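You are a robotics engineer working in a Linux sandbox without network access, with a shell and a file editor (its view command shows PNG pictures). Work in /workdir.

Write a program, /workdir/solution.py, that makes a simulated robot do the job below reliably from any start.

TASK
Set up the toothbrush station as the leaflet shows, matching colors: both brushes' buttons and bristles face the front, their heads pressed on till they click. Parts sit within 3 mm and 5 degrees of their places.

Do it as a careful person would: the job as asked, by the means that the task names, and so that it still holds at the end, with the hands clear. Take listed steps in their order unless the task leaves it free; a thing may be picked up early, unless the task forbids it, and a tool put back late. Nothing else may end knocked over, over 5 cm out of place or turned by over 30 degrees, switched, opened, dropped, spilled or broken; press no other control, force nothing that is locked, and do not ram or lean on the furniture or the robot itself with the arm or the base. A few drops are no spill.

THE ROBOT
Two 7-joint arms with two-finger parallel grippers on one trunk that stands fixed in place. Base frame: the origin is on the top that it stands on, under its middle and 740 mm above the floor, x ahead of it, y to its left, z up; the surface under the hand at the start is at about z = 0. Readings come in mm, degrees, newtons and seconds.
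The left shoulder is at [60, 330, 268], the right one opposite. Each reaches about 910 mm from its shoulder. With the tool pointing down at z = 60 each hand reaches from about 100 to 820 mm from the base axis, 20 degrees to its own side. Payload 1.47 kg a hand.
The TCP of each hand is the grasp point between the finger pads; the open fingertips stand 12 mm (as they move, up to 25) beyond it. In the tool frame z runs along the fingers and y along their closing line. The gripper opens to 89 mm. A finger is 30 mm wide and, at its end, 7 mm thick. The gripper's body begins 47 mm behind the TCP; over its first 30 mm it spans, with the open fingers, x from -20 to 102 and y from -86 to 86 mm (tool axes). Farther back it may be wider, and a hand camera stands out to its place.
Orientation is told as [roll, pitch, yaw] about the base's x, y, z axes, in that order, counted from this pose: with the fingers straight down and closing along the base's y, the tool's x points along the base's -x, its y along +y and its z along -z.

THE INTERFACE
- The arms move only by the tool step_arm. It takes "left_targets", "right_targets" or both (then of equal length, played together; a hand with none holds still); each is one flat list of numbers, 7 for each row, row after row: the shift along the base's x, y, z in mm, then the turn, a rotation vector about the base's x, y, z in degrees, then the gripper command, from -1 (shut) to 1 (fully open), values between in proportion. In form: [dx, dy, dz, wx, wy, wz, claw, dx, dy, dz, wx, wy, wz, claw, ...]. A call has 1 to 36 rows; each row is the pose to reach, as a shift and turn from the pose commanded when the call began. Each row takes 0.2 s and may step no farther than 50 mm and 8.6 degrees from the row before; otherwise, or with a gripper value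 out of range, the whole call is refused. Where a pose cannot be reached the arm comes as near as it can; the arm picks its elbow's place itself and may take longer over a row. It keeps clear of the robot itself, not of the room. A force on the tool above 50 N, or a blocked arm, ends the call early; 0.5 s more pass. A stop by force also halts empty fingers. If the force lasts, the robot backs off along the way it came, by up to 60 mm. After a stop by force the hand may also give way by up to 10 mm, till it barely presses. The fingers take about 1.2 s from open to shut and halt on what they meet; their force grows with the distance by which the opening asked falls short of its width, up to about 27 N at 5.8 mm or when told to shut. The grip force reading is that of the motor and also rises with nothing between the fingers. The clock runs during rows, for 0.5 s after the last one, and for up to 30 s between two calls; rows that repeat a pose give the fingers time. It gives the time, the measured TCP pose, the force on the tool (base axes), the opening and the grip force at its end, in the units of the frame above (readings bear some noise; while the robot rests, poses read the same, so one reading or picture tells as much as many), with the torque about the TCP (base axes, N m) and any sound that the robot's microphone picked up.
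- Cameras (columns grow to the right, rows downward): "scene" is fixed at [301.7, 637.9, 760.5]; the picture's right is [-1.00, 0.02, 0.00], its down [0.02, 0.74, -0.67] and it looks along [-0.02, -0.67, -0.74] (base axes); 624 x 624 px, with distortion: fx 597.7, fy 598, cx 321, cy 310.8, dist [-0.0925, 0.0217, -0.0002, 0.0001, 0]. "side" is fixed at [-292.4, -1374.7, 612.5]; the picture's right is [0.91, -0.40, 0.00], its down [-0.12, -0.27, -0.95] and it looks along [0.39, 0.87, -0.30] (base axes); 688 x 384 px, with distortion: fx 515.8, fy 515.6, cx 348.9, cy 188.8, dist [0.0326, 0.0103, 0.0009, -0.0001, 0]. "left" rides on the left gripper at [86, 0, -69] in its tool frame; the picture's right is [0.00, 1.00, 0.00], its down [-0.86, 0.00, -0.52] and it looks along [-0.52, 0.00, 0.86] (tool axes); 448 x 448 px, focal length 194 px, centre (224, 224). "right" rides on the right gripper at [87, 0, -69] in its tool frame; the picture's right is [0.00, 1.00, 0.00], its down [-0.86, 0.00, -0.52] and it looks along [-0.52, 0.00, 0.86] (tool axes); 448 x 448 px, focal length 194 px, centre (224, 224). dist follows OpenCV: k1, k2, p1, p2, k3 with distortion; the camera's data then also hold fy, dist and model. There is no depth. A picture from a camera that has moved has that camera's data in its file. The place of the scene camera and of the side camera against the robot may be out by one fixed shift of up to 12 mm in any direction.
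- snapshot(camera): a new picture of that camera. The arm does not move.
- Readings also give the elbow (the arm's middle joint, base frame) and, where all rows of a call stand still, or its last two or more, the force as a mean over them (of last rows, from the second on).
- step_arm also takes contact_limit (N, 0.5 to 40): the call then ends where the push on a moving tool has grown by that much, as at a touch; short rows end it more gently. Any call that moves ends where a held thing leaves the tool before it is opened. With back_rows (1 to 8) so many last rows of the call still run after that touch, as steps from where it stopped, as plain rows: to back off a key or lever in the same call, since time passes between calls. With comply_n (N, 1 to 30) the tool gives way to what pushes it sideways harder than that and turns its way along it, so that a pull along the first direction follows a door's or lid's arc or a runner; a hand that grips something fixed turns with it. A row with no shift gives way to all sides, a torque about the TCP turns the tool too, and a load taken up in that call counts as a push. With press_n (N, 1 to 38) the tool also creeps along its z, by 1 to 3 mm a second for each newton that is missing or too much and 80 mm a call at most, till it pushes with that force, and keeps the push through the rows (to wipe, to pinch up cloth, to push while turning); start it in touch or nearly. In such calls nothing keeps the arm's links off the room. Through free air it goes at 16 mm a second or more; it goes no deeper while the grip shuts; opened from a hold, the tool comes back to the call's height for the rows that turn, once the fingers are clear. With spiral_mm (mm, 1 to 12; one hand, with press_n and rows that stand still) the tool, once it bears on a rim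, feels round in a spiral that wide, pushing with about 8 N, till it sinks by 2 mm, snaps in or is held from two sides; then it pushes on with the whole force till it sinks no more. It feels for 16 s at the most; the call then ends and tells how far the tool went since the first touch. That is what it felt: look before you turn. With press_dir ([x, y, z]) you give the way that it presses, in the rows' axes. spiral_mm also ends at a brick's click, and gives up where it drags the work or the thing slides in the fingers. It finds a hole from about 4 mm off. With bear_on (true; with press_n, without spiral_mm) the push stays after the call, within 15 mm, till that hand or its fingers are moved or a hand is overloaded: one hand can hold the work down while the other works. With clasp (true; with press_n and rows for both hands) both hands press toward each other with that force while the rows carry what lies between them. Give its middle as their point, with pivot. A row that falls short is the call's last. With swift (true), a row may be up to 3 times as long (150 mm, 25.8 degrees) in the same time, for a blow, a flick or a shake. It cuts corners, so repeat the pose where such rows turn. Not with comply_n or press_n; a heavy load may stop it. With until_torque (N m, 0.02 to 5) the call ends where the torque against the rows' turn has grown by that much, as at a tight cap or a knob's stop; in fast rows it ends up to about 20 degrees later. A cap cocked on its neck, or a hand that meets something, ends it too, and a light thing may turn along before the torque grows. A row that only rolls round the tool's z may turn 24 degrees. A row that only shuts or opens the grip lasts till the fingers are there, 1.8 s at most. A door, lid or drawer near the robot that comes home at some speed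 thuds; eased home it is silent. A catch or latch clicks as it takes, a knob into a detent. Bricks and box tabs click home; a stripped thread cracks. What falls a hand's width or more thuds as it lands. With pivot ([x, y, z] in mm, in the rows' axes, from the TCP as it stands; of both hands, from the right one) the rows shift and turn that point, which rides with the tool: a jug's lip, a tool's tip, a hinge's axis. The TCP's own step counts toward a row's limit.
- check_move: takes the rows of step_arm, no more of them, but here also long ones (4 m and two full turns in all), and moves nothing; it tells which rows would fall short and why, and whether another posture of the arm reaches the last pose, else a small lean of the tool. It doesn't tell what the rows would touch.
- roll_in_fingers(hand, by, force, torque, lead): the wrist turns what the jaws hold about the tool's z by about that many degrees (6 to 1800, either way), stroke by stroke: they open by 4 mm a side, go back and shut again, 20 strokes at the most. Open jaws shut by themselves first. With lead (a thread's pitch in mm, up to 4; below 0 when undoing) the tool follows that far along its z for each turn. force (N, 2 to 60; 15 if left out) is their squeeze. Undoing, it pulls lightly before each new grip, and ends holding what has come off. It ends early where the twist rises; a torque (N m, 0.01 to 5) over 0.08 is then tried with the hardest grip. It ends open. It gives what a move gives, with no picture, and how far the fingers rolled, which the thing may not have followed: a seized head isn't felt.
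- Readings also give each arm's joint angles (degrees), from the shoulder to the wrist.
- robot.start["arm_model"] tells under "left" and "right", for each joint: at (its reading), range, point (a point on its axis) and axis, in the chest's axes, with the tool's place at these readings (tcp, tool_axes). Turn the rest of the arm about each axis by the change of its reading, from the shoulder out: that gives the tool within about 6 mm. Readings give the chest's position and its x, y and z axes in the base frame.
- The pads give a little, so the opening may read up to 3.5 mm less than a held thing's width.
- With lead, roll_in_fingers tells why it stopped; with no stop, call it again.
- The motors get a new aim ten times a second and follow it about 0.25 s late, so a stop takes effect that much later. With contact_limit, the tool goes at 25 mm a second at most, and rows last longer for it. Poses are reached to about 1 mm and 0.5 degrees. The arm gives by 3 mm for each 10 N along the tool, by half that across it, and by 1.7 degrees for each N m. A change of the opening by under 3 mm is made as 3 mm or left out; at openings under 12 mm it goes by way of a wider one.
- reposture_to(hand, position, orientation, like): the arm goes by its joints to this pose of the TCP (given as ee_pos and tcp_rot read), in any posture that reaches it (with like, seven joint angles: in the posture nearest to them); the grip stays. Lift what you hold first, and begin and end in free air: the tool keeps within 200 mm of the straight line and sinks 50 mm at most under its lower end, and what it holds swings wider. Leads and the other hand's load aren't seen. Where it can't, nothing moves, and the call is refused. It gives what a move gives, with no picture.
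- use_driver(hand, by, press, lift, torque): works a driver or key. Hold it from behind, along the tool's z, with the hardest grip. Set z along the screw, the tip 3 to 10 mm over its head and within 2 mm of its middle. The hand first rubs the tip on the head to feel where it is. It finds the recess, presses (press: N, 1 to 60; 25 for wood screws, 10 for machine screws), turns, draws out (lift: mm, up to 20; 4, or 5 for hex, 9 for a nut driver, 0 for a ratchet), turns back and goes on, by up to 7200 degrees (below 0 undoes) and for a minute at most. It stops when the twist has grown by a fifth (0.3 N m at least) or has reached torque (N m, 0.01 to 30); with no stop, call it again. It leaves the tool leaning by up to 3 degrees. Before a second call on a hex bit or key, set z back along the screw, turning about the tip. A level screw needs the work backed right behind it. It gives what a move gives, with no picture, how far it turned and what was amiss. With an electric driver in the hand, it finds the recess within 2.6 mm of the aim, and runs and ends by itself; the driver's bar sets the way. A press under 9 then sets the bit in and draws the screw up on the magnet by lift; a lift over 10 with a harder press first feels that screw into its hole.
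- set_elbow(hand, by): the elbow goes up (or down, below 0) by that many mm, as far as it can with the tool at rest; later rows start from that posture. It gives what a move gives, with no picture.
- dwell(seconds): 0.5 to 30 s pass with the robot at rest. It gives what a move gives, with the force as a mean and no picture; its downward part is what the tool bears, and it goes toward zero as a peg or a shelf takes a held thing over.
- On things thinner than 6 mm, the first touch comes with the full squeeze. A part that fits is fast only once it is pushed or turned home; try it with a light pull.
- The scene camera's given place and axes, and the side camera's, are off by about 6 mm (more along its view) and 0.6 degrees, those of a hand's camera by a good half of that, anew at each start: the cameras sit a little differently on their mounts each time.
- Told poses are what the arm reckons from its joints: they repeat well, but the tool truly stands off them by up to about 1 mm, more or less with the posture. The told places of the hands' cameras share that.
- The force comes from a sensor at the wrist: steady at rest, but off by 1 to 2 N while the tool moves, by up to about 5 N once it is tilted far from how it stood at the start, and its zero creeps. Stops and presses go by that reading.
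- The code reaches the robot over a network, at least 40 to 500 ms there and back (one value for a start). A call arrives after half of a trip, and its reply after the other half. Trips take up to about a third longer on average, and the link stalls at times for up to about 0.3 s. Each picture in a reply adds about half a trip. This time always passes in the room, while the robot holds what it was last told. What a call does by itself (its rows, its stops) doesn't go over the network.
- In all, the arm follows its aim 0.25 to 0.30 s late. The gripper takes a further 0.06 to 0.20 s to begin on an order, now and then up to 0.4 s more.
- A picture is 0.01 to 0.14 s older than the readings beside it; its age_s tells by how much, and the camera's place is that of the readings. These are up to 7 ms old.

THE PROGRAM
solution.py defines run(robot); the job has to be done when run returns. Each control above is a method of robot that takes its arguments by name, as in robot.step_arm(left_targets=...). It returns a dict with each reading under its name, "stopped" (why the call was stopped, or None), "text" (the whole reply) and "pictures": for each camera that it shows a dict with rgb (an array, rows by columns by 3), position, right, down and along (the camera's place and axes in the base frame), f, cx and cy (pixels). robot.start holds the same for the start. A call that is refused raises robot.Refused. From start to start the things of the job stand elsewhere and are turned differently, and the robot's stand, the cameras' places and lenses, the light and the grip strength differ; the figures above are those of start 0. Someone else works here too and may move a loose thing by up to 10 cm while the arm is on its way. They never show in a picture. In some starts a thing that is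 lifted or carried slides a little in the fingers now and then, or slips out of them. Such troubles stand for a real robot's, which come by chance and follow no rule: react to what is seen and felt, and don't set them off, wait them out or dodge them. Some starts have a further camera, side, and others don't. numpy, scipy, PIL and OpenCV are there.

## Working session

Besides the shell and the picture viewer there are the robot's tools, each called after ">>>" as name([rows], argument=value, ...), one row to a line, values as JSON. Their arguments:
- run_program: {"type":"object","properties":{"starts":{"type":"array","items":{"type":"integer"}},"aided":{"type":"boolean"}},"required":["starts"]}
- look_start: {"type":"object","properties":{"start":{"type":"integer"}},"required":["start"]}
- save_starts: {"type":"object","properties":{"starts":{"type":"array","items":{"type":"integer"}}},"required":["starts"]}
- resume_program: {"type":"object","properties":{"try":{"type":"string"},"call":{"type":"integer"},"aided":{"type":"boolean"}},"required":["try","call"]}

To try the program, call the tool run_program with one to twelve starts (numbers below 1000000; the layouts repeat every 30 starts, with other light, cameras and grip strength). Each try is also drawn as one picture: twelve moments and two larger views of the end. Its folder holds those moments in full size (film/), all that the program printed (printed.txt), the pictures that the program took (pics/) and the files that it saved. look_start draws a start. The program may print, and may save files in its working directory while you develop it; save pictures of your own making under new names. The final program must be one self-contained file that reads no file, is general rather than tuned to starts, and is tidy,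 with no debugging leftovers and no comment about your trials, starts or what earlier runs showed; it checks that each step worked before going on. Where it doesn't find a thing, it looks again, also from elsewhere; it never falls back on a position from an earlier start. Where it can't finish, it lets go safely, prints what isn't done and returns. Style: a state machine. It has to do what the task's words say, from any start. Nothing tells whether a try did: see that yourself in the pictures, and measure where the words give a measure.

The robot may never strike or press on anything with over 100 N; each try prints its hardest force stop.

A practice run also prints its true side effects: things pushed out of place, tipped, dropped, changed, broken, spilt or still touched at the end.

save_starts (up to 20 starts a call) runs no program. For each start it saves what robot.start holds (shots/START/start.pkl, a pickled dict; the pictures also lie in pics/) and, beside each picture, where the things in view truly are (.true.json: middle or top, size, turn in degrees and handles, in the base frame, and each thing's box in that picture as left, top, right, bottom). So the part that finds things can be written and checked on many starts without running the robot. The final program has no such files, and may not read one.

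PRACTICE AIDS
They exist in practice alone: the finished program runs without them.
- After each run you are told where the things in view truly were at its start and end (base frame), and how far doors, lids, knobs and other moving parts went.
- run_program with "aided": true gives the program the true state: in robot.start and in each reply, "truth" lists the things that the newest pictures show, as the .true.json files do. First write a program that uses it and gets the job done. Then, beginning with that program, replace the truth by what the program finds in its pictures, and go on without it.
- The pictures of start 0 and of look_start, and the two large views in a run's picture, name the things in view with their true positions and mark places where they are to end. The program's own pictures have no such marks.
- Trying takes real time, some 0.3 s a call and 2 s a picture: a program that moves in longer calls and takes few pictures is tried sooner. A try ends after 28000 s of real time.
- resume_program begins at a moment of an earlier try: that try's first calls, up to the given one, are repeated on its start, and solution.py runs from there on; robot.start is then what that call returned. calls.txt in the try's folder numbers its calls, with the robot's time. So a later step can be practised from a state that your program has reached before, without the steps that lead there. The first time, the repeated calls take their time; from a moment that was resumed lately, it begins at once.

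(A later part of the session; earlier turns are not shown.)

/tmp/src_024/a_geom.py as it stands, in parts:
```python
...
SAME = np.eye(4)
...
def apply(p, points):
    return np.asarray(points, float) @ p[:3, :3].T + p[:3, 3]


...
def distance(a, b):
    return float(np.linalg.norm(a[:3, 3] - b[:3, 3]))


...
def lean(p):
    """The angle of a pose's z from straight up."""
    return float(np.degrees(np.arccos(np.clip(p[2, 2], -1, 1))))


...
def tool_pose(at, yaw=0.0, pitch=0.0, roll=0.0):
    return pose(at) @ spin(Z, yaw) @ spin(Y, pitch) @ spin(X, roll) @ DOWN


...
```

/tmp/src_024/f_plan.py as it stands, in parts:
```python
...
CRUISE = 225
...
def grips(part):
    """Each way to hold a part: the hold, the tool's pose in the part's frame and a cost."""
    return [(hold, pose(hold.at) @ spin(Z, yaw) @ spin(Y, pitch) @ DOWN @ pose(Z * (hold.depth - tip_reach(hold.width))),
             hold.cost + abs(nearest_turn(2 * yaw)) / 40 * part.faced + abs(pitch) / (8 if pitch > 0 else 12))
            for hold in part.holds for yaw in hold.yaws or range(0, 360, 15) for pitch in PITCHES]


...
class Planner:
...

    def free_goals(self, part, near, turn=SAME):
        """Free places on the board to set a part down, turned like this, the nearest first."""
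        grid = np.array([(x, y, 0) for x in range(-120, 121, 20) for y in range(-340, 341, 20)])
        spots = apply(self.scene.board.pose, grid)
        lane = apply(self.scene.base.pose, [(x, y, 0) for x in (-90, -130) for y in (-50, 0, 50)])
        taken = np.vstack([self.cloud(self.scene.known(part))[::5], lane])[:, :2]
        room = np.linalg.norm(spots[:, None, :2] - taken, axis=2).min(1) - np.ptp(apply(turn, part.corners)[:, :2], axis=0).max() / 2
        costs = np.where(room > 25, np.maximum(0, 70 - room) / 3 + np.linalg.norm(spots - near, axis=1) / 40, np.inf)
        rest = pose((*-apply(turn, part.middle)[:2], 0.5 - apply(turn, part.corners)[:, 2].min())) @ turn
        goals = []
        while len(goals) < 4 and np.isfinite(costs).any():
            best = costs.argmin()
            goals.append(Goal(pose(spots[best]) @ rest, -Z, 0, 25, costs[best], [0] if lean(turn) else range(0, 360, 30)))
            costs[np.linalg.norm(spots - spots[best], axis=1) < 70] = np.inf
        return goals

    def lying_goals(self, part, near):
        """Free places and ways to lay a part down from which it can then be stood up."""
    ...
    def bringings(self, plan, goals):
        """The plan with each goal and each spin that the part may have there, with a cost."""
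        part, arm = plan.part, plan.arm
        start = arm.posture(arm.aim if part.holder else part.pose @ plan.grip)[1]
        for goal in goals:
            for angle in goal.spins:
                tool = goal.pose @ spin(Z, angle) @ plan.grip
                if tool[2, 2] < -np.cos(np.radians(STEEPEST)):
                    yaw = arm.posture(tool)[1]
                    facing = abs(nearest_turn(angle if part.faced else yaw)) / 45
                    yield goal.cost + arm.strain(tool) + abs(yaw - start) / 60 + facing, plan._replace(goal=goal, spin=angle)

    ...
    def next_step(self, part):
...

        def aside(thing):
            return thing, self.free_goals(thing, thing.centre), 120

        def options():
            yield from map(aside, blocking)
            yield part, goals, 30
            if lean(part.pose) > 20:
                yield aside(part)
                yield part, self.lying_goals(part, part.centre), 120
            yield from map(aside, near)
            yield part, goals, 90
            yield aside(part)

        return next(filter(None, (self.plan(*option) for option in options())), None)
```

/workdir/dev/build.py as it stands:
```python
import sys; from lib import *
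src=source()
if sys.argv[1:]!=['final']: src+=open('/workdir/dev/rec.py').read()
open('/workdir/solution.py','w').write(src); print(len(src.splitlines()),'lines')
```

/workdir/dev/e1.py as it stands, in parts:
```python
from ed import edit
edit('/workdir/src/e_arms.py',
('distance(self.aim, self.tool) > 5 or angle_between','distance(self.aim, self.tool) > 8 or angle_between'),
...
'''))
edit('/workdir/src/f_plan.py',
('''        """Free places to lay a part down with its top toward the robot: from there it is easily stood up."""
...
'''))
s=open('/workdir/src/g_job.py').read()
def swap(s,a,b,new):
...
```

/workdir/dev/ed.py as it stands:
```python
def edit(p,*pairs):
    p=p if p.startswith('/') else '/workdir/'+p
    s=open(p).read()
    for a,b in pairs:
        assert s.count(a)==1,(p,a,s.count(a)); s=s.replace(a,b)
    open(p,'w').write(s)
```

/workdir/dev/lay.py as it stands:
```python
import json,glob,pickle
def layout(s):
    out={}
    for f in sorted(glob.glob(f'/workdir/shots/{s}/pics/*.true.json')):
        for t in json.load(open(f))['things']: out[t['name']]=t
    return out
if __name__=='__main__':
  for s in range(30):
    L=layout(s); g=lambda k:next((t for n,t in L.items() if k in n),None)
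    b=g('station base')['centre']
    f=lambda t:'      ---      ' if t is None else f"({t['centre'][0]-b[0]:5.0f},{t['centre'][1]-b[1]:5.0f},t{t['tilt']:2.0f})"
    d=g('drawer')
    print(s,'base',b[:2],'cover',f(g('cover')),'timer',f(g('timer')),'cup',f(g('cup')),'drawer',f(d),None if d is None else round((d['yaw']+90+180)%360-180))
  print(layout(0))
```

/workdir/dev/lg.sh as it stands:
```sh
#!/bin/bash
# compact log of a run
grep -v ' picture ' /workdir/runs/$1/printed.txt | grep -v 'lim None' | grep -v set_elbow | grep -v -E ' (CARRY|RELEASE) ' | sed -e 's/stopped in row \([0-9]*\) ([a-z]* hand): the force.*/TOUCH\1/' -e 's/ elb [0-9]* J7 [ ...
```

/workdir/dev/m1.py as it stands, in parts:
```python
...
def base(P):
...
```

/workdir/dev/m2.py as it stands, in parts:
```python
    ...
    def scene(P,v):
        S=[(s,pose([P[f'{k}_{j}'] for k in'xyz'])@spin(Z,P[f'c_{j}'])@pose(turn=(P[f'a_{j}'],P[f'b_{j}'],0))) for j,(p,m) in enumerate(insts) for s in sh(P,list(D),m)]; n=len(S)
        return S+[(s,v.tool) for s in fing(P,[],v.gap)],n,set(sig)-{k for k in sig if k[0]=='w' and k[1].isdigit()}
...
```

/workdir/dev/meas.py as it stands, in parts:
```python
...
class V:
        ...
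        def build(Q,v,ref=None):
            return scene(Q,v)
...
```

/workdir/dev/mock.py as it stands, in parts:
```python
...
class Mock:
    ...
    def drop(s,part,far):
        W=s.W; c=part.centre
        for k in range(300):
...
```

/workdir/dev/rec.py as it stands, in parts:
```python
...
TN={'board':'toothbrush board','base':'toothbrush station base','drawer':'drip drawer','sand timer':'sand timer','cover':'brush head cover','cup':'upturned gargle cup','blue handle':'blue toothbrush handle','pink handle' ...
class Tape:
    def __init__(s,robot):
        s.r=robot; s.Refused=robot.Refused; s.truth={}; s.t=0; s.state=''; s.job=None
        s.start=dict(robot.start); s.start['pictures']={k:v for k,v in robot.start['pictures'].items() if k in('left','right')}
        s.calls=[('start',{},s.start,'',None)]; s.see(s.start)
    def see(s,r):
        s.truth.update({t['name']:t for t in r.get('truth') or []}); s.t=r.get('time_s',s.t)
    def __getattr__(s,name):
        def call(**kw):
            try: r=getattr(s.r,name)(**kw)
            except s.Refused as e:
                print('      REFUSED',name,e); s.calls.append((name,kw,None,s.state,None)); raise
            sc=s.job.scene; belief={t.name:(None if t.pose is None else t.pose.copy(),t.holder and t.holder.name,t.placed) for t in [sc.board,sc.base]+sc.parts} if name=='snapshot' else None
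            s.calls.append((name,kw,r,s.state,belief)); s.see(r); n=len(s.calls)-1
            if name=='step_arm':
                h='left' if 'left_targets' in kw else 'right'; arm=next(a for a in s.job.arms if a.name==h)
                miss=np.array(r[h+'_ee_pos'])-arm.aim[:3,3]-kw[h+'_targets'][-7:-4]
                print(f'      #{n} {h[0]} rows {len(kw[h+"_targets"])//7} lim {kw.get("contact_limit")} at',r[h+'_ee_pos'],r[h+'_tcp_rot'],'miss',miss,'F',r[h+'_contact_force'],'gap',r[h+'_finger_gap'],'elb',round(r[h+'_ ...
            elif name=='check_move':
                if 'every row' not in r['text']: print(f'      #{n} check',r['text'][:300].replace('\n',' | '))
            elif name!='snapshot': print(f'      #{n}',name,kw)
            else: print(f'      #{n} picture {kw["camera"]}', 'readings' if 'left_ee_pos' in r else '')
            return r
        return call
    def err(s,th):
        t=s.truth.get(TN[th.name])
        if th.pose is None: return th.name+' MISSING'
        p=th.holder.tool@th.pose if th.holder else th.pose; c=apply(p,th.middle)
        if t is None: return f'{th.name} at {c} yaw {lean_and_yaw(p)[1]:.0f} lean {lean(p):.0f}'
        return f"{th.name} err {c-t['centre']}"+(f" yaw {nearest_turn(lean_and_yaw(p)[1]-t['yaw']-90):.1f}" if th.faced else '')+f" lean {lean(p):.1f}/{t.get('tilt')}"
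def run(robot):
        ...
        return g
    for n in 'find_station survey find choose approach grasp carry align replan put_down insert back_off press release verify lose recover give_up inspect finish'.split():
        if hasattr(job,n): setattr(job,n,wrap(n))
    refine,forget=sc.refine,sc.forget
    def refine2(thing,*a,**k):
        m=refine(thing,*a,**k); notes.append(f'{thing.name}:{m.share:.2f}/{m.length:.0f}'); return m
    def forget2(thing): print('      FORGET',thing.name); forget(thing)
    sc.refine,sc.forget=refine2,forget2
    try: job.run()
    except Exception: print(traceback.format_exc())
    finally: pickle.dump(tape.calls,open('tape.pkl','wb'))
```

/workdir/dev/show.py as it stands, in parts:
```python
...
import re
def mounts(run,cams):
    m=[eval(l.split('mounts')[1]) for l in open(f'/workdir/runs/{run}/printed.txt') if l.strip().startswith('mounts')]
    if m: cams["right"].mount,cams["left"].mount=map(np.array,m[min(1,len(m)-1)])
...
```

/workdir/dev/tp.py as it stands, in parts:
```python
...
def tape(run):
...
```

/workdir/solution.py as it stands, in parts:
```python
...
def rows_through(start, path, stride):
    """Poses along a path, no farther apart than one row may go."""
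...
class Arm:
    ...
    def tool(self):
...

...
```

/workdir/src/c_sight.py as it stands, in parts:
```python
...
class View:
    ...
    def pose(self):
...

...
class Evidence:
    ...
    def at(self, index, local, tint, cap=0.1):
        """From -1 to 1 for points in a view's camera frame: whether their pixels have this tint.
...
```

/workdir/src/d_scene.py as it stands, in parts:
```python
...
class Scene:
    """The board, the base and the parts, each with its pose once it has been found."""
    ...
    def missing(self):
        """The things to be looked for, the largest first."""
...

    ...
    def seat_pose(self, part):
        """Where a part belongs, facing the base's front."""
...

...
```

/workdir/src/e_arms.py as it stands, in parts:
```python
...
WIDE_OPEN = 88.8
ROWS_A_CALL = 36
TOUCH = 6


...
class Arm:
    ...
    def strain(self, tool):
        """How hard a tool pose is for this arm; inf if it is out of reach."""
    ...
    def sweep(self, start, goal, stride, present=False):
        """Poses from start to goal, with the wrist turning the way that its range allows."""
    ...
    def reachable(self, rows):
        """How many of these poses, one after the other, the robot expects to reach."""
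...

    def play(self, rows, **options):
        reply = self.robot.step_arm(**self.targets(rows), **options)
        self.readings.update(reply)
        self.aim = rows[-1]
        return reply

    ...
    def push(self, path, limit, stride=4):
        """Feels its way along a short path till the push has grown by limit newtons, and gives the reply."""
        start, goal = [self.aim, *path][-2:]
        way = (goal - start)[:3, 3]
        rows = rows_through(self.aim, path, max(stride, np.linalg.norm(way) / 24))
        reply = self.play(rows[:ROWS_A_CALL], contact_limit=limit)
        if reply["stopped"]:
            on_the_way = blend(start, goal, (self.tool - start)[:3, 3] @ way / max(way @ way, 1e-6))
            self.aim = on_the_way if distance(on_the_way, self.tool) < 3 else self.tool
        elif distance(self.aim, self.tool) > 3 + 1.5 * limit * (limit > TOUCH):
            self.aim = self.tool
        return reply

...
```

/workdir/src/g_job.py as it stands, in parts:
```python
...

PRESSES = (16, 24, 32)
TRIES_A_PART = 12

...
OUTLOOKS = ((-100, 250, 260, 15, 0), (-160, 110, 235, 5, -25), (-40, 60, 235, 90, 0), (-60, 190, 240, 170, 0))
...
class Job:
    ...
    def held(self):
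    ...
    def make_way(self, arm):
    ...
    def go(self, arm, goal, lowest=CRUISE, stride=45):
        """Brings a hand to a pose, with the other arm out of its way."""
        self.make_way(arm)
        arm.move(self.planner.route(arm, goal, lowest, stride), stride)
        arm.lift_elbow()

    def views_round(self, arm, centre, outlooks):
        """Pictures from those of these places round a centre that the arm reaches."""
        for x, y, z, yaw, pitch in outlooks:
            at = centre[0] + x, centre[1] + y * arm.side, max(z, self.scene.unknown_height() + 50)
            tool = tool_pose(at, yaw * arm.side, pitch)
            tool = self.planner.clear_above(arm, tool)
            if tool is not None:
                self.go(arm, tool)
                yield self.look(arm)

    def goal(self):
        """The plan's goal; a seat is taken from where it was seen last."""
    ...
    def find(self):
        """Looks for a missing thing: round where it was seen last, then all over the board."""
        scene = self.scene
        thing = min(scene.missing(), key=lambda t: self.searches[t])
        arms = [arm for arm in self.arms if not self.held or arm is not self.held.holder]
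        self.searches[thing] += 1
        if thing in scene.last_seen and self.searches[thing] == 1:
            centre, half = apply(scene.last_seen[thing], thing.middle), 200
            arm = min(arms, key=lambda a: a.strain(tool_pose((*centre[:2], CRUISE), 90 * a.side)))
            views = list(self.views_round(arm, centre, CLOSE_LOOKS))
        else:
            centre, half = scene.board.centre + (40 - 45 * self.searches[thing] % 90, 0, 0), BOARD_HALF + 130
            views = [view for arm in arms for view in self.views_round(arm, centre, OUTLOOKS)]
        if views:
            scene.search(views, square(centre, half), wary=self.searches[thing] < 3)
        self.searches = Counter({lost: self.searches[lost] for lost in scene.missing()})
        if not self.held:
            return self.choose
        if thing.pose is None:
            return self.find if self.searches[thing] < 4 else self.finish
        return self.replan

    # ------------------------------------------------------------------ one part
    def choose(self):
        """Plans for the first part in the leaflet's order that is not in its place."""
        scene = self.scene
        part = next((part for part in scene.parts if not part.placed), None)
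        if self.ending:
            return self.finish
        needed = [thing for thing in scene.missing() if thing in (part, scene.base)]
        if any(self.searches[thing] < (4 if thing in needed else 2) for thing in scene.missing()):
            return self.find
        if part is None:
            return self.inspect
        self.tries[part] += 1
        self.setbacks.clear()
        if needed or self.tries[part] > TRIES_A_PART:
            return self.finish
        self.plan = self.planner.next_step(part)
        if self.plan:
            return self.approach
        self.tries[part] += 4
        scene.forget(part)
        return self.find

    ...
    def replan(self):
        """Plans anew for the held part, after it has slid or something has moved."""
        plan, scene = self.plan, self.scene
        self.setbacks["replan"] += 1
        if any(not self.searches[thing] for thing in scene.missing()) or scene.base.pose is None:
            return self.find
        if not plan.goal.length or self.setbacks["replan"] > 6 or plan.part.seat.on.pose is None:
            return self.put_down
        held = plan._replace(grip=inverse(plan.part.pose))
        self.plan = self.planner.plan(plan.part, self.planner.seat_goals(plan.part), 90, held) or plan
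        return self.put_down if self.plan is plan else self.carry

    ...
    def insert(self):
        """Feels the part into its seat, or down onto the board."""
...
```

```bash
cd /workdir/dev; python - <<'E'
from ed import edit
edit('src/e_arms.py',
('''        elif distance(self.aim, self.tool) > 3 + 1.5 * limit * (limit > TOUCH):''','''        elif "out of reach" in reply["text"]:'''),
('''ROWS_A_CALL = 36
TOUCH = 6
''','''ROWS_A_CALL = 36
'''))
edit('src/g_job.py',('''PRESSES = (''','''TOUCH = 6
PRESSES = ('''),
('TRIES_A_PART = 12','TRIES_A_PART = 16'),
('''            if tool is not None:
                self.go(arm, tool)
''','''            self.make_way(arm)
            if tool is not None and arm.reaches(tool):
                self.go(arm, tool)
'''),
('''        arms = [arm for arm in self.arms if not self.held or arm is not self.held.holder]
        self.searches[thing] += 1
        if thing in scene.last_seen and self.searches[thing] == 1:
            centre, half = apply(scene.last_seen[thing], thing.middle), 200
            arm = min(arms, key=lambda a: a.strain(tool_pose((*centre[:2], CRUISE), 90 * a.side)))
''','''        busy = self.held and self.held.holder
        self.searches[thing] += 1
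        if thing in scene.last_seen and self.searches[thing] == 1:
            centre, half = apply(scene.last_seen[thing], thing.middle), 200
            arm = min(self.arms, key=lambda a: a.strain(tool_pose((*centre[:2], CRUISE), 90 * a.side)) + 6 * (a is busy))
'''),
('''            views = [view for arm in arms for view in self.views_round(arm, centre, OUTLOOKS)]
''','''            views = [view for arm in self.arms for view in self.views_round(arm, centre, OUTLOOKS)]
'''),
('''        if not self.held:
            return self.choose
        if thing.pose is None:
            return self.find if self.searches[thing] < 4 else self.finish
        return self.replan
''','''        if self.held and self.searches[scene.base] > 3:
            scene.base.pose = scene.last_seen[scene.base]
            return self.give_up
        return self.replan if self.held else self.choose
'''),
('''        self.setbacks["replan"] += 1
        if any(not self.searches[thing] for thing in scene.missing()) or scene.base.pose is None:
            return self.find
''','''        if any(not self.searches[thing] for thing in scene.missing()) or scene.base.pose is None:
            return self.find
        self.setbacks["replan"] += 1
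'''),
('''        self.tries[part] += 4
''','''        self.tries[part] += 5
'''))
edit('src/e_arms.py',
('''    def play(self, rows, **options):''','''    def reaches(self, goal):
        rows = self.sweep(self.aim, goal, 50, present=True)[5::5] + [goal]
        return self.reachable(rows) == len(rows)

    def play(self, rows, **options):'''))
edit('src/f_plan.py',
('''    def free_goals(self, part, near, turn=SAME):
        """Free places on the board to set a part down, turned like this, the nearest first."""
''','''    def free_goals(self, part, near, turn=SAME, shunned=()):
        """Free places on the board to set a part down, turned like this and away from the shunned points."""
'''),
('''        rest = pose((*-apply(turn''','''        for point in shunned:
            costs[np.linalg.norm((spots - point)[:, :2], axis=1) < 140] = np.inf
        rest = pose((*-apply(turn'''),
('''        """The plan with each goal and each spin that the part may have there, with a cost."""
        part, arm = plan.part, plan.arm
''','''        """The plan with each goal and each spin that the part may have there, with a cost.

        A round part with a mark is seated only from a grip in which the camera sees the mark.
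        """
        part, arm = plan.part, plan.arm
        if part.mark and not plan.hold.flat and plan.grip[0, 0] > -0.3:
            goals = [goal for goal in goals if not goal.length]
'''),
('''        def aside(thing):
            return thing, self.free_goals(thing, thing.centre), 120

        def options():
            yield from map(aside, blocking)
            yield part, goals, 30
            if lean(part.pose) > 20:
                yield aside(part)
                yield part, self.lying_goals(part, part.centre), 120
            yield from map(aside, near)
            yield part, goals, 90
            yield aside(part)

        return next(filter(None, (self.plan(*option) for option in options())), None)
''','''        def aside(thing):
            shunned = () if thing is part else (part.centre, self.scene.seat_pose(part)[:3, 3])
            return self.plan(thing, self.free_goals(thing, thing.centre, shunned=shunned), 120)

        def onward():
            plan = self.plan(part, goals, 30)
            if plan or lean(part.pose) < 20:
                return plan
            return aside(part) or self.plan(part, self.lying_goals(part, part.centre), 120)

        def hinders(other):
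            kept, other.pose = other.pose, None
            try:
                return onward()
            finally:
                other.pose = kept

        def plans():
            yield from map(aside, blocking)
            yield onward()
            yield from map(aside, filter(hinders, near))
            yield self.plan(part, goals, 90)
            yield from map(aside, near)
            yield aside(part)

        return next(filter(None, plans()), None)
'''))
E
cat > /tmp/t.py <<'E'
import sys; sys.path.insert(0,'/workdir/dev')
from dv import *
sc=Scene(); h=sc.parts[6]
for hold,grip,c in grips(h):
    if abs(grip[2,2]+1)<.01 and hold.at[2]==128: print(round(c,1),round(grip[0,0],2),end='; ')
print()
print([(round(np.degrees(np.arccos(-grip[2,2]))),round(grip[0,0],2),round(grip[0,2],2)) for hold,grip,c in grips(h) if hold.at[2]==128 and abs(grip[1,1])>.999 and hold.cost==0])
E
python /tmp/t.py
```

```text
0.0 -1.0; 0.8 -0.97; 0.8 -0.97; 1.5 -0.87; 1.5 -0.87; 14.0 1.0; 14.8 0.97; 14.8 0.97; 15.5 0.87; 15.5 0.87; 
[(0, np.float64(-1.0), np.float64(0.0)), (10, np.float64(-0.98), np.float64(-0.17)), (10, np.float64(-0.98), np.float64(0.17)), (20, np.float64(-0.94), np.float64(-0.34)), (20, np.float64(-0.94), np.float64(0.34)), (30, np.float64(-0.87), np.float64(-0.5)), (30, np.float64(-0.87), np.float64(0.5)), (45, np.float64(-0.71), np.float64(-0.71)), (45, np.float64(-0.71), np.float64(0.71)), (60, np.float64(-0.5), np.float64(-0.87)), (60, np.float64(-0.5), np.float64(0.87)), (75, np.float64(-0.26), np.float64(-0.97)), (75, np.float64(-0.26), np.float64(0.97)), (90, np.float64(-0.0), np.float64(-1.0)), (90, np.float64(0.0), np.float64(1.0)), (105, np.float64(0.26), np.float64(-0.97)), (105, np.float64(0.26), np.float64(0.97)), (120, np.float64(0.5), np.float64(-0.87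)), (120, np.float64(0.5), np.float64(0.87)), (135, np.float64(0.71), np.float64(-0.71)), (135, np.float64(0.71), np.float64(0.71))]
```

```bash
cd /workdir/dev; python - <<'E'
from ed import edit
edit('dev/rec.py',
('''class Tape:''','''import builtins
LOG=open('log.txt','w')
def print(*a):
    builtins.print(*a,file=LOG,flush=True)
    if str(a[0]).startswith(('Not in','The tooth','Traceback','DROP')): builtins.print(*a)
class Tape:'''),
('''    try: job.run()
''','''    if 'sabotage' in globals(): sabotage(job,tape)
    try: job.run()
'''))
edit('dev/show.py',("open(f'/workdir/runs/{run}/printed.txt')","open(logfile(run))"),("def mounts(run,cams):","def logfile(run): return next(f for f in (f'/workdir/runs/{run}/log.txt',f'/workdir/runs/{run}/printed.txt') if os.path.exists(f))\ndef mounts(run,cams):"))
edit('dev/build.py',("open('/workdir/solution.py','w')","if sys.argv[1:2]==['drop']: src+=open('/workdir/dev/drop.py').read()+'\\nDROPS='+sys.argv[2]+'\\n'\nopen('/workdir/solution.py','w')"))
E
sed -i 's#/workdir/runs/$1/printed.txt#$(ls /workdir/runs/$1/log.txt /workdir/runs/$1/printed.txt 2>/dev/null | head -1)#' lg.sh
cat > drop.py <<'E'


def sabotage(job,tape):
    """dev only: handles a subset of the parts, and opens the fingers once on the way with some of them"""
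    rng=np.random.default_rng(int(tape.start['pictures']['left']['rgb'].sum())); sc=job.scene
    cx=tape.truth[TN['base']]['centre']; key=next((k for k in DROPS if k!='*' and np.allclose(tape.truth[TN['drawer']]['centre'][:2],k,atol=2)),'*')
    todo=DROPS[key]; pending={n.rstrip('!'):n.count('!') for n in todo}
    skipped=[p for p in sc.parts if p.name not in pending]
    choose,inspect=job.choose,job.inspect
    class Parts(list): pass
    def choose2():
        for p in skipped:
            if p.pose is not None: p.placed=True
        nxt=choose()
        if nxt==job.finish:
            p=next((p for p in sc.parts if not p.placed),None)
            if p: print('DROP test: gave up on',p.name); sc.parts.remove(p); return job.choose
        for p in skipped: p.placed=False
        return job.finish if nxt==job.inspect else nxt
    job.choose=choose2
    nxt0=job.planner.next_step
    def next_step(part):
        for p in skipped: p.placed=False
        return nxt0(part)
    job.planner.next_step=next_step
    for arm in job.arms:
        def move(path,stride=45,arm=arm,f=arm.move):
            p=job.held
            if tape.state=='carry' and p and p.holder is arm and pending.get(p.name) and job.plan.goal.length:
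                pending[p.name]-=1; rows=rows_through(arm.aim,path,stride); k=int(rng.integers(2,len(rows)))
                arm.play(rows[:min(k,20)]); print('DROP',p.name,'from',apply(arm.tool@p.pose,p.middle))
                arm.opening=min(arm.gap+16,88); arm.play([arm.aim]*3); raise Halted
            f(path,stride)
        arm.move=move
E
python - <<'E'
from lay import layout
for s in (3,9,13,17): print(s,layout(s)['drip drawer']['centre'][:2])
E
```

```text
3 [220.0, 189.0]
9 [252.0, 235.0]
13 [228.0, 233.0]
17 [202.0, 185.0]
```

```bash
cd /workdir; ls; ls dev | head -80; wc -l src/*.py; cat dev/build.py
```

```text
dev
pics
runs
shots
solution.py
src
start0
summ.py
P0.pkl
base.py
build.py
colors.py
coverfit.py
d_.py
drop.py
dv.py
e1.py
e2.py
e3.py
e4.py
e5.py
e6.py
e7.py
e8.py
e9.py
ed.py
ev_find.py
ev_gone.py
exp1.py
exp3_tail.py
lay.py
lg.sh
lib.py
m1.py
m2.py
meas.py
mk3.py
mock.py
mont.py
mounts.pkl
moves.py
pl.py
rec.py
rect.py
show.py
t.py
t1.py
t10.py
t11.py
t2.py
t20.py
t21.py
t3.py
t4.py
t5.py
t6.py
t7.py
t8.py
t9.py
tp.py
vf.sh
  184 src/a_geom.py
  187 src/b_things.py
  395 src/c_sight.py
  263 src/d_scene.py
  135 src/e_arms.py
  334 src/f_plan.py
  394 src/g_job.py
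 1892 total
import sys; from lib import *
src=source()
if sys.argv[1:]!=['final']: src+=open('/workdir/dev/rec.py').read()
if sys.argv[1:2]==['drop']: src+=open('/workdir/dev/drop.py').read()+'\nDROPS='+sys.argv[2]+'\n'
open('/workdir/solution.py','w').write(src); print(len(src.splitlines()),'lines')
```

```bash
cd /workdir; cat src/a_geom.py src/b_things.py
```

```text
"""Sets up the toothbrush station: a state machine over two arms, guided by the hand cameras."""
import heapq
import itertools
import re
from collections import Counter, namedtuple
from contextlib import suppress
from functools import cached_property, lru_cache, partial

import cv2
import numpy as np
from scipy.spatial.transform import Rotation

# ---------------------------------------------------------------------- poses (4 x 4; mm and degrees)

X, Y, Z = np.eye(3)
SAME = np.eye(4)


def pose(at=(0, 0, 0), turn=(0, 0, 0)):
    """A pose from a place and a rotation vector."""
    out = np.eye(4)
    out[:3, :3] = cv2.Rodrigues(np.radians(np.array(turn, float)))[0]
    out[:3, 3] = at
    return out


def spin(axis, angle):
    return pose(turn=axis * angle)


def inverse(p):
    out = np.eye(4)
    out[:3, :3] = p[:3, :3].T
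    out[:3, 3] = -p[:3, :3].T @ p[:3, 3]
    return out


def apply(p, points):
    return np.asarray(points, float) @ p[:3, :3].T + p[:3, 3]


def unit(v):
    return v / np.maximum(np.linalg.norm(v, axis=-1, keepdims=True), 1e-9)


def turn_between(a, b):
    """The rotation vector, in base axes, that takes pose a's axes to pose b's."""
    return Rotation.from_matrix(b[:3, :3] @ a[:3, :3].T).as_rotvec(degrees=True)


def angle_between(a, b):
    return float(np.linalg.norm(turn_between(a, b)))


def distance(a, b):
    return float(np.linalg.norm(a[:3, 3] - b[:3, 3]))


def blend(a, b, share):
    out = pose(turn=turn_between(a, b) * share) @ a
    out[:3, 3] = a[:3, 3] + (b[:3, 3] - a[:3, 3]) * share
    return out


def lean(p):
    """The angle of a pose's z from straight up."""
    return float(np.degrees(np.arccos(np.clip(p[2, 2], -1, 1))))


def lean_and_yaw(p):
    """Splits a pose's turn into a yaw and the level rotation vector that then tips it."""
    tip = unit(np.cross(Z, p[:3, 2])) * lean(p)
    level = pose(turn=-tip) @ p
    return tip, float(np.degrees(np.arctan2(level[1, 0], level[0, 0])))


def upright(p):
    return pose(p[:3, 3], Z * lean_and_yaw(p)[1])


def nearest_turn(angle, to=0.0):
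    return to + (angle - to + 180) % 360 - 180


DOWN = spin(Y, 180)


def tool_pose(at, yaw=0.0, pitch=0.0, roll=0.0):
    return pose(at) @ spin(Z, yaw) @ spin(Y, pitch) @ spin(X, roll) @ DOWN


# ---------------------------------------------------------------------- convex solids

class Solid:
    """A convex solid lofted through a stack of outlines, with sample points along its edges."""

    def __init__(self, rings, material, step=2.0):
        rings = np.array(rings, float)
        k, n, _ = rings.shape
        self.rings, self.material, self.corners = rings, material, rings.reshape(-1, 3)
        self.middle = self.corners.mean(0)
        self.radius = np.linalg.norm(self.corners - self.middle, axis=1).max()
        ahead = np.roll(rings, -1, axis=1)
        sides = np.cross(ahead[:-1] - rings[:-1], rings[1:] - rings[:-1]).reshape(-1, 3)
        caps = [np.cross(r - r.mean(0), a - r.mean(0)).sum(0) for r, a in zip(rings[[0, -1]], ahead[[0, -1]])]
        anchors = np.vstack([rings[:-1].reshape(-1, 3), rings[0, :1], rings[-1, :1]])
        normals = unit(np.vstack([sides, caps]))
        self.normals = normals * np.sign(((anchors - self.middle) * normals).sum(1))[:, None]
        self.offsets = (anchors * self.normals).sum(1)
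        side = np.arange((k - 1) * n).reshape(k - 1, n)
        layers = np.vstack([np.full(n, side.size), side, np.full(n, side.size + 1)])
        starts = np.vstack([self.corners, rings[:-1].reshape(-1, 3)])
        spans = np.vstack([ahead.reshape(-1, 3), rings[1:].reshape(-1, 3)]) - starts
        faces = np.vstack([np.stack([layers[:-1].ravel(), layers[1:].ravel()], 1),
                           np.stack([side.ravel(), np.roll(side, 1, axis=1).ravel()], 1)])
        counts = np.maximum(1, np.round(np.linalg.norm(spans, axis=1) / step)).astype(int)
        edge = np.repeat(np.arange(len(counts)), counts)
        share = np.concatenate([(np.arange(c) + 0.5) / c for c in counts])
        self.points = starts[edge] + spans[edge] * share[:, None]
        self.spans = spans[edge] / counts[edge, None]
        self.faces = faces[edge]
        self.sharp = (self.normals[self.faces[:, 0]] * self.normals[self.faces[:, 1]]).sum(1) < 0.6

    def outline(self, eye):
        """Which edge samples lie on the silhouette or on a crease that faces the eye.

        The glossy grey faces mirror the board at a glancing angle, and then count as turned away.
        """
        glance = 0.3 * np.linalg.norm(eye - self.middle) * (self.material == "grey")
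        front = (self.normals @ eye - self.offsets > glance)[self.faces]
        return (front[:, 0] != front[:, 1]) | (self.sharp & front[:, 0])

    def hit(self, eye, rays):
        """How far along each unit ray the solid begins (inf where it is missed)."""
        depth = np.full(len(rays), np.inf)
        to = self.middle - eye
        near = np.flatnonzero(to @ to - (rays @ to) ** 2 < self.radius ** 2)
        if len(near):
            rate = rays[near] @ self.normals.T
            at = (self.offsets - self.normals @ eye) / np.where(rate == 0, 1e-12, rate)
            enter = np.where(rate < 0, at, -np.inf).max(1)
            leave = np.where(rate >= 0, at, np.inf).min(1)
            depth[near] = np.where((enter < leave) & (enter > 0), enter, np.inf)
        return depth

    def room(self, points):
        """A lower bound of each point's distance from the solid (below 0 inside)."""
        return (points @ self.normals.T - self.offsets).max(1)

    def skin(self, count):
        """Points spread over the surface, and their outward normals."""
        rings = np.vstack([self.rings[:1] * 0 + self.rings[0].mean(0), self.rings,
                           self.rings[:1] * 0 + self.rings[-1].mean(0)])
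        ahead = np.roll(rings, -1, axis=1)
        triangles = np.concatenate([np.stack([rings[:-1], ahead[:-1], rings[1:]], 2),
                                    np.stack([ahead[1:], rings[1:], ahead[:-1]], 2)]).reshape(-1, 3, 3)
        areas = np.linalg.norm(np.cross(triangles[:, 1] - triangles[:, 0], triangles[:, 2] - triangles[:, 0]), axis=1)
        chosen = np.searchsorted(np.cumsum(areas) / areas.sum(), (np.arange(count) + 0.5) / count)
        shares = np.random.default_rng(0).dirichlet(np.ones(3), count)
        points = (triangles[chosen] * shares[:, :, None]).sum(1)
        return points, self.normals[(points @ self.normals.T - self.offsets).argmax(1)]


def lathe(profile, material, place=SAME, sides=32):
    """A solid of revolution about z from (z, radius) pairs."""
    angles = np.arange(sides) * 2 * np.pi / sides
    grow = 2 / (1 + np.cos(np.pi / sides))
    rings = [np.stack([r * grow * np.cos(angles), r * grow * np.sin(angles), np.full(sides, z)], 1)
             for z, r in profile]
    return Solid(apply(place, rings), material)


def block(xs, ys, zs, material, corner=0.0, place=SAME, step=2.0):
    """A box whose edges along z are rounded by corner."""
    outline = [(xs[i] + corner * (np.cos(a) + 1 - 2 * i), ys[j] + corner * (np.sin(a) + 1 - 2 * j))
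               for quarter, (i, j) in enumerate([(1, 1), (0, 1), (0, 0), (1, 0)])
               for a in np.radians(90 * quarter + np.linspace(0, 90, 6 if corner else 1))]
    return Solid(apply(place, [[(x, y, z) for x, y in outline] for z in zs]), material, step)


def wedge(*layers):
    """A solid of the gripper through level rectangles, each given as (z, xs, ys)."""
    return Solid([[(xs[1], ys[1], z), (xs[0], ys[1], z), (xs[0], ys[0], z), (xs[1], ys[0], z)]
                  for z, xs, ys in layers], "hidden", step=50)


# ---------------------------------------------------------------------- the things and the gripper
# A part's own frame has its origin at its foot, x to its back, y to its left and z up.

BOARD_TOP = 8.0
STANDING = 8.5
BOARD_HALF = np.array([160.0, 390.0])
BASE_TOP = 26.0

# Where the fingers may take a part: a point midway between them, the width there, how far the tips go past the
# point, the yaws of the hand that are allowed (None: any), a cost, and whether the pads square it by flat faces.
Hold = namedtuple("Hold", "at width depth yaws cost flat", defaults=[False])

# Where a part belongs: on what, its place there, the way in, that way's length past the mouth, from how
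# far out the part starts along it, and how high above its resting place it goes in.
Seat = namedtuple("Seat", "on at way length hover lift", defaults=[0])


class Thing:
    """A rigid thing, searched for by its first solid in steps of grain.

    Its pose is in the base frame, or in the tool's frame while an arm holds it. A thing that is round has no
    face; one that is round but for a button or bristles has these as its mark. Sand marks a timer's lower end,
    and only the taper tells a cup's ends apart.
    """

    def __init__(self, name, solids, grain, holds=(), seat=None, faced=True, mark=None, sand=None, tapered=False):
        self.name, self.solids, self.holds, self.seat = name, solids, holds, seat
        self.faced, self.mark, self.sand, self.tapered = faced, mark, sand, tapered
        self.key, self.grain, self.lit = solids[0], grain, [solid for solid in solids if solid.material == "lit"]
        self.corners = np.vstack([s.corners for s in solids])
        self.low, self.high = self.corners.min(0), self.corners.max(0)
        self.middle = self.pivot = (self.low + self.high) / 2
        self.pose = self.holder = None
        self.placed = self.clicked = False

    @property
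    def clicks(self):
        """Whether it is a push fit on another part."""
        return self.seat.on.seat is not None

    @property
    def slides(self):
        """Whether it goes into its seat from the side."""
        return not self.seat.way[2]

    @property
    def centre(self):
        return apply(self.pose, self.middle)

    @property
    def reversed(self):
        """Its pose when turned end for end where it rests."""
        if abs(self.pose[2, 2]) > 0.7:
            return self.pose @ pose(2 * self.middle) @ spin(Y, 180)
        return pose(self.centre) @ spin(Z, 180) @ pose(-self.centre) @ self.pose

    @lru_cache(None)
    def cloud(self):
        """Surface points a few millimetres apart."""
        points = np.vstack([s.points for s in self.solids] + [s.skin(int(s.radius ** 2) + 20)[0] for s in self.solids])
        return points[np.unique(np.round(points / max(4.0, self.grain * 0.7)), axis=0, return_index=True)[1]]

    @lru_cache(None)
    def probes(self, only=None):
        """Surface points that show, with their normals and tints: all over the thing, or only on one solid."""
        found, solids = [], [only] if only else [solid for solid in self.solids if solid not in self.lit]
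        for solid in solids:
            points, normals = solid.skin(max(32, 160 // len(solids), int(2 * solid.radius)))
            bare = np.all([other.room(points + normals * 0.5) > 0 for other in self.solids], axis=0)
            tints = np.full(bare.sum(), TINT_OF[MATERIALS.index(solid.material)], np.int32)
            found.append((points[bare].astype(np.float32), normals[bare].astype(np.float32), tints))
        return [np.concatenate(column) for column in zip(*found)]


def make_walls(board):
    """What stands round the board and is kept clear of: the table, the leaflet, and what lies past either end."""
    x, y = BOARD_HALF
    walls = [wedge((-100, (-900, 900), (-900, 900)), (-BOARD_TOP, (-900, 900), (-900, 900))),
             wedge((-100, (-x, x), (-y, y)), (0, (-x, x), (-y, y))),
             wedge((-BOARD_TOP, (x + 16, x + 400), (-260, 260)), (265, (x + 150, x + 400), (-260, 260)))]
    walls += [wedge((-BOARD_TOP, (-x, x + 400), sorted((side * (y + 12), side * 900))),
                    (80, (-x, x + 400), sorted((side * (y + 70), side * 900)))) for side in (1, -1)]
    return [Solid(apply(board.pose, wall.rings), "hidden", step=500) for wall in walls]


def make_board():
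    return Thing("board", [block((-160, 160), (-390, 390), (-BOARD_TOP, 0), "board", 12, step=8)], 24)


def make_base():
    solids = [lathe([(BASE_TOP, 18.5), (48, 18.5)], colour, pose((-18, y, 0)))
              for colour, y in (("pink", -30), ("blue", 30))]
    solids += [block((-50, 50), (-130, 130), (0, BASE_TOP), "grey", 15),
               block((-50.05, -49), (-46.2, 46.2), (4.2, 19), "black"),
               lathe([(BASE_TOP, 15), (42, 15)], "white", pose((31, 0, 0)))]
    solids += [lathe([(BASE_TOP, 25), (30, 25), (34, 23)], "white", pose((0, y, 0))) for y in (92, -92)]
    for colour, y in (("green", -80), ("yellow", -104)):
        solids += [lathe([(33, 9.3), (34.1, 9.3)], colour, pose((0, y, 0)), 16),
                   lathe([(34, 2.5), (48, 2.5), (50, 1)], "white", pose((0, y, 0)), 8)]
    return Thing("base", solids, 8)


def make_drawer(base):
    tray, plate, knob = ((0, 72.4), (-44.7, 44.7)), ((-4, 0), (-50, 50)), ((-24, -4), (-8, 8))
    solids = [block(*tray, (0, 11.9), "white", 3), block(*plate, (0, 18.4), "white"), block(*knob, (0, 17.9), "white")]
    rim = [((69.4, 72.4), (-42, 42)), ((2, 70), (41.7, 44.7)), ((2, 70), (-44.7, -41.7))]
    solids += [block(*face, (z - 0.1, z), "lit") for face, z in [(plate, 18.5), (knob, 18)] + [(r, 12) for r in rim]]
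    holds = [Hold(at, 16, depth, (yaw,), cost + yaw / 60, True)
             for at, depth, cost in (((-22.5, 0, 10), 7, 0), ((-20, 0, 9), 3, 2)) for yaw in (0, 180)]
    holds += [Hold((34.2, y, 8), 76.4, 5, (90, -90), 6) for y in (27, -27)]
    return Thing("drawer", solids, 8, holds, Seat(base, (-50, 0, 4.2), X, 72.4, 90, 1.8))


def make_timer(base):
    solids = [lathe([(71, 10.8), (79.5, 10.8)], "orange"), lathe([(0, 10.8), (8, 10.8)], "orange"),
              lathe([(8, 10.5), (71, 10.5)], "tube")]
    holds = [Hold((0, 0, 68), 21.6, 15, None, 0), Hold((0, 0, 45), 21.6, 10, None, 2),
             Hold((0, 0, 14), 21.6, 12, None, 3)]
    return Thing("sand timer", solids, 4, holds, Seat(base, (31, 0, BASE_TOP), -Z, 16, 46), faced=False, sand=16 * Z)


def make_head(colour, seat):
    solids = [block((-11, -2.3), (-4, 4), (59.5, 76), colour), lathe([(0, 6.3), (1, 6.9), (10, 6.9)], colour, sides=16),
              lathe([(10, 7), (24, 7), (36, 4.6)], "white", sides=16), lathe([(36, 4.6), (54.5, 3.2)], "white", sides=16),
              block((-2.3, 2.6), (-5.3, 5.3), (54.5, 77.5), "white", 1.5)]
    holds = [Hold((-4.2, 0, 68), 14, 11, (90, -90), 0, True), Hold((0, 0, 16), 14, 6, None, 32)]
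    return Thing(colour + " head", solids, 3, holds, seat, mark=solids[0])


def make_cover(base):
    solids = [lathe([(90, 28.4), (93.5, 28.2), (95.5, 26.5)], "lid"), lathe([(0, 28.9), (90, 28.9)], "glass"),
              lathe([(96, 8.4), (99, 9.3), (106.8, 9.3), (109, 8), (110, 4.5)], "white", sides=16)]
    holds = [Hold((0, 0, 104), 18, 6, None, 0), Hold((0, 0, 72), 58, 12, None, 6)]
    return Thing("cover", solids, 4, holds, Seat(base, (0, -92, BASE_TOP), -Z, 8, 110), faced=False)


def make_cup(base):
    holds = [Hold((0, 0, 68), 53.5, 12, None, 0), Hold((0, 0, 48), 54.5, 12, None, 2),
             Hold((0, 0, 16), 56, 12, None, 3)]
    return Thing("cup", [lathe([(0, 28.3), (78.5, 25.9), (80, 24.4)], "red")], 8, holds,
                 Seat(base, (0, 92, BASE_TOP), -Z, 8, 36), faced=False, tapered=True)


def make_handle(colour, base, y):
    button = pose((0, 0, 103.1), (0, -90, 0))
    solids = [lathe([(85, 14), (110, 13.25), (139.6, 10.95), (146.6, 6.3)], colour),
              lathe([(0, 13), (2, 14), (85, 14)], "white"),
              lathe([(146.6, 2.5), (162.4, 2.5), (165, 1)], "steel", sides=8),
              lathe([(12, 5.1), (14.6, 5.1)], "white", button, 16)]
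    holds = [Hold((0, 0, 128), 24.4, 13, (0, 15, -15, 30, -30), 0),
             Hold((0, 0, 128), 24.4, 13, (180, 165, -165, 150, -150), 14), Hold((0, 0, 66), 28, 8, None, 14)]
    return Thing(colour + " handle", solids, 5, holds, Seat(base, (-18, y, BASE_TOP), -Z, 22, 50),
                 mark=lathe([(14, 3.2), (14.6, 3.2)], "white", button, 16))


def make_parts(base):
    """The parts in the leaflet's order."""
    pink, blue = make_handle("pink", base, -30), make_handle("blue", base, 30)
    spares = [make_head(colour, Seat(base, (0, y, 34), -Z, 16, 42)) for colour, y in (("yellow", -104), ("green", -80))]
    heads = [make_head(colour, Seat(handle, (0, 0, 146.6), -Z, 18.4, 44))
             for colour, handle in (("blue", blue), ("pink", pink))]
    return [make_drawer(base), make_timer(base), *spares, make_cover(base), make_cup(base), pink, blue, *heads]


def tip_reach(gap):
    """How far the fingertips stand beyond the TCP at this opening."""
    return float(np.sqrt(55 ** 2 - (gap / 2 - 8.9) ** 2) - 30)


@lru_cache(None)
def gripper(gap):
    """The hand's solids in the tool frame, for an opening in whole millimetres."""
    tip, half, elbow, wide, link = tip_reach(gap), gap / 2, 53 + 0.4 * gap, (-15, 15), (-17, 17)
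    solids = []
    for side in (1, -1):
        def across(inner, outer):
            return sorted((side * inner, side * outer))
        solids += [wedge((tip - 6, wide, across(half, half + 7)), (tip, wide, across(half, half + 7))),
                   wedge((tip - 38, wide, across(half, half + 12)), (tip - 6, wide, across(half, half + 12))),
                   wedge((tip - 58, link, across(half, elbow)), (tip - 38, link, across(half, half + 18))),
                   wedge((-70, link, across(10, elbow)), (tip - 58, link, across(half, elbow)))]
    return solids + [wedge((-130, (-37, 37), (-52, 52)), (-47, (-26.5, 26.5), (-52, 52))),
                     wedge((-120, (-60, -30), (-25, 25)), (-75, (-60, -30), (-25, 25))),
                     wedge((-130, (30, 108), (-16, 16)), (-96, (30, 108), (-16, 16)), (-58, (68, 108), (-16, 16))),
                     lathe([(-300, 62), (-170, 62), (-130, 48)], "hidden", sides=8)]
```

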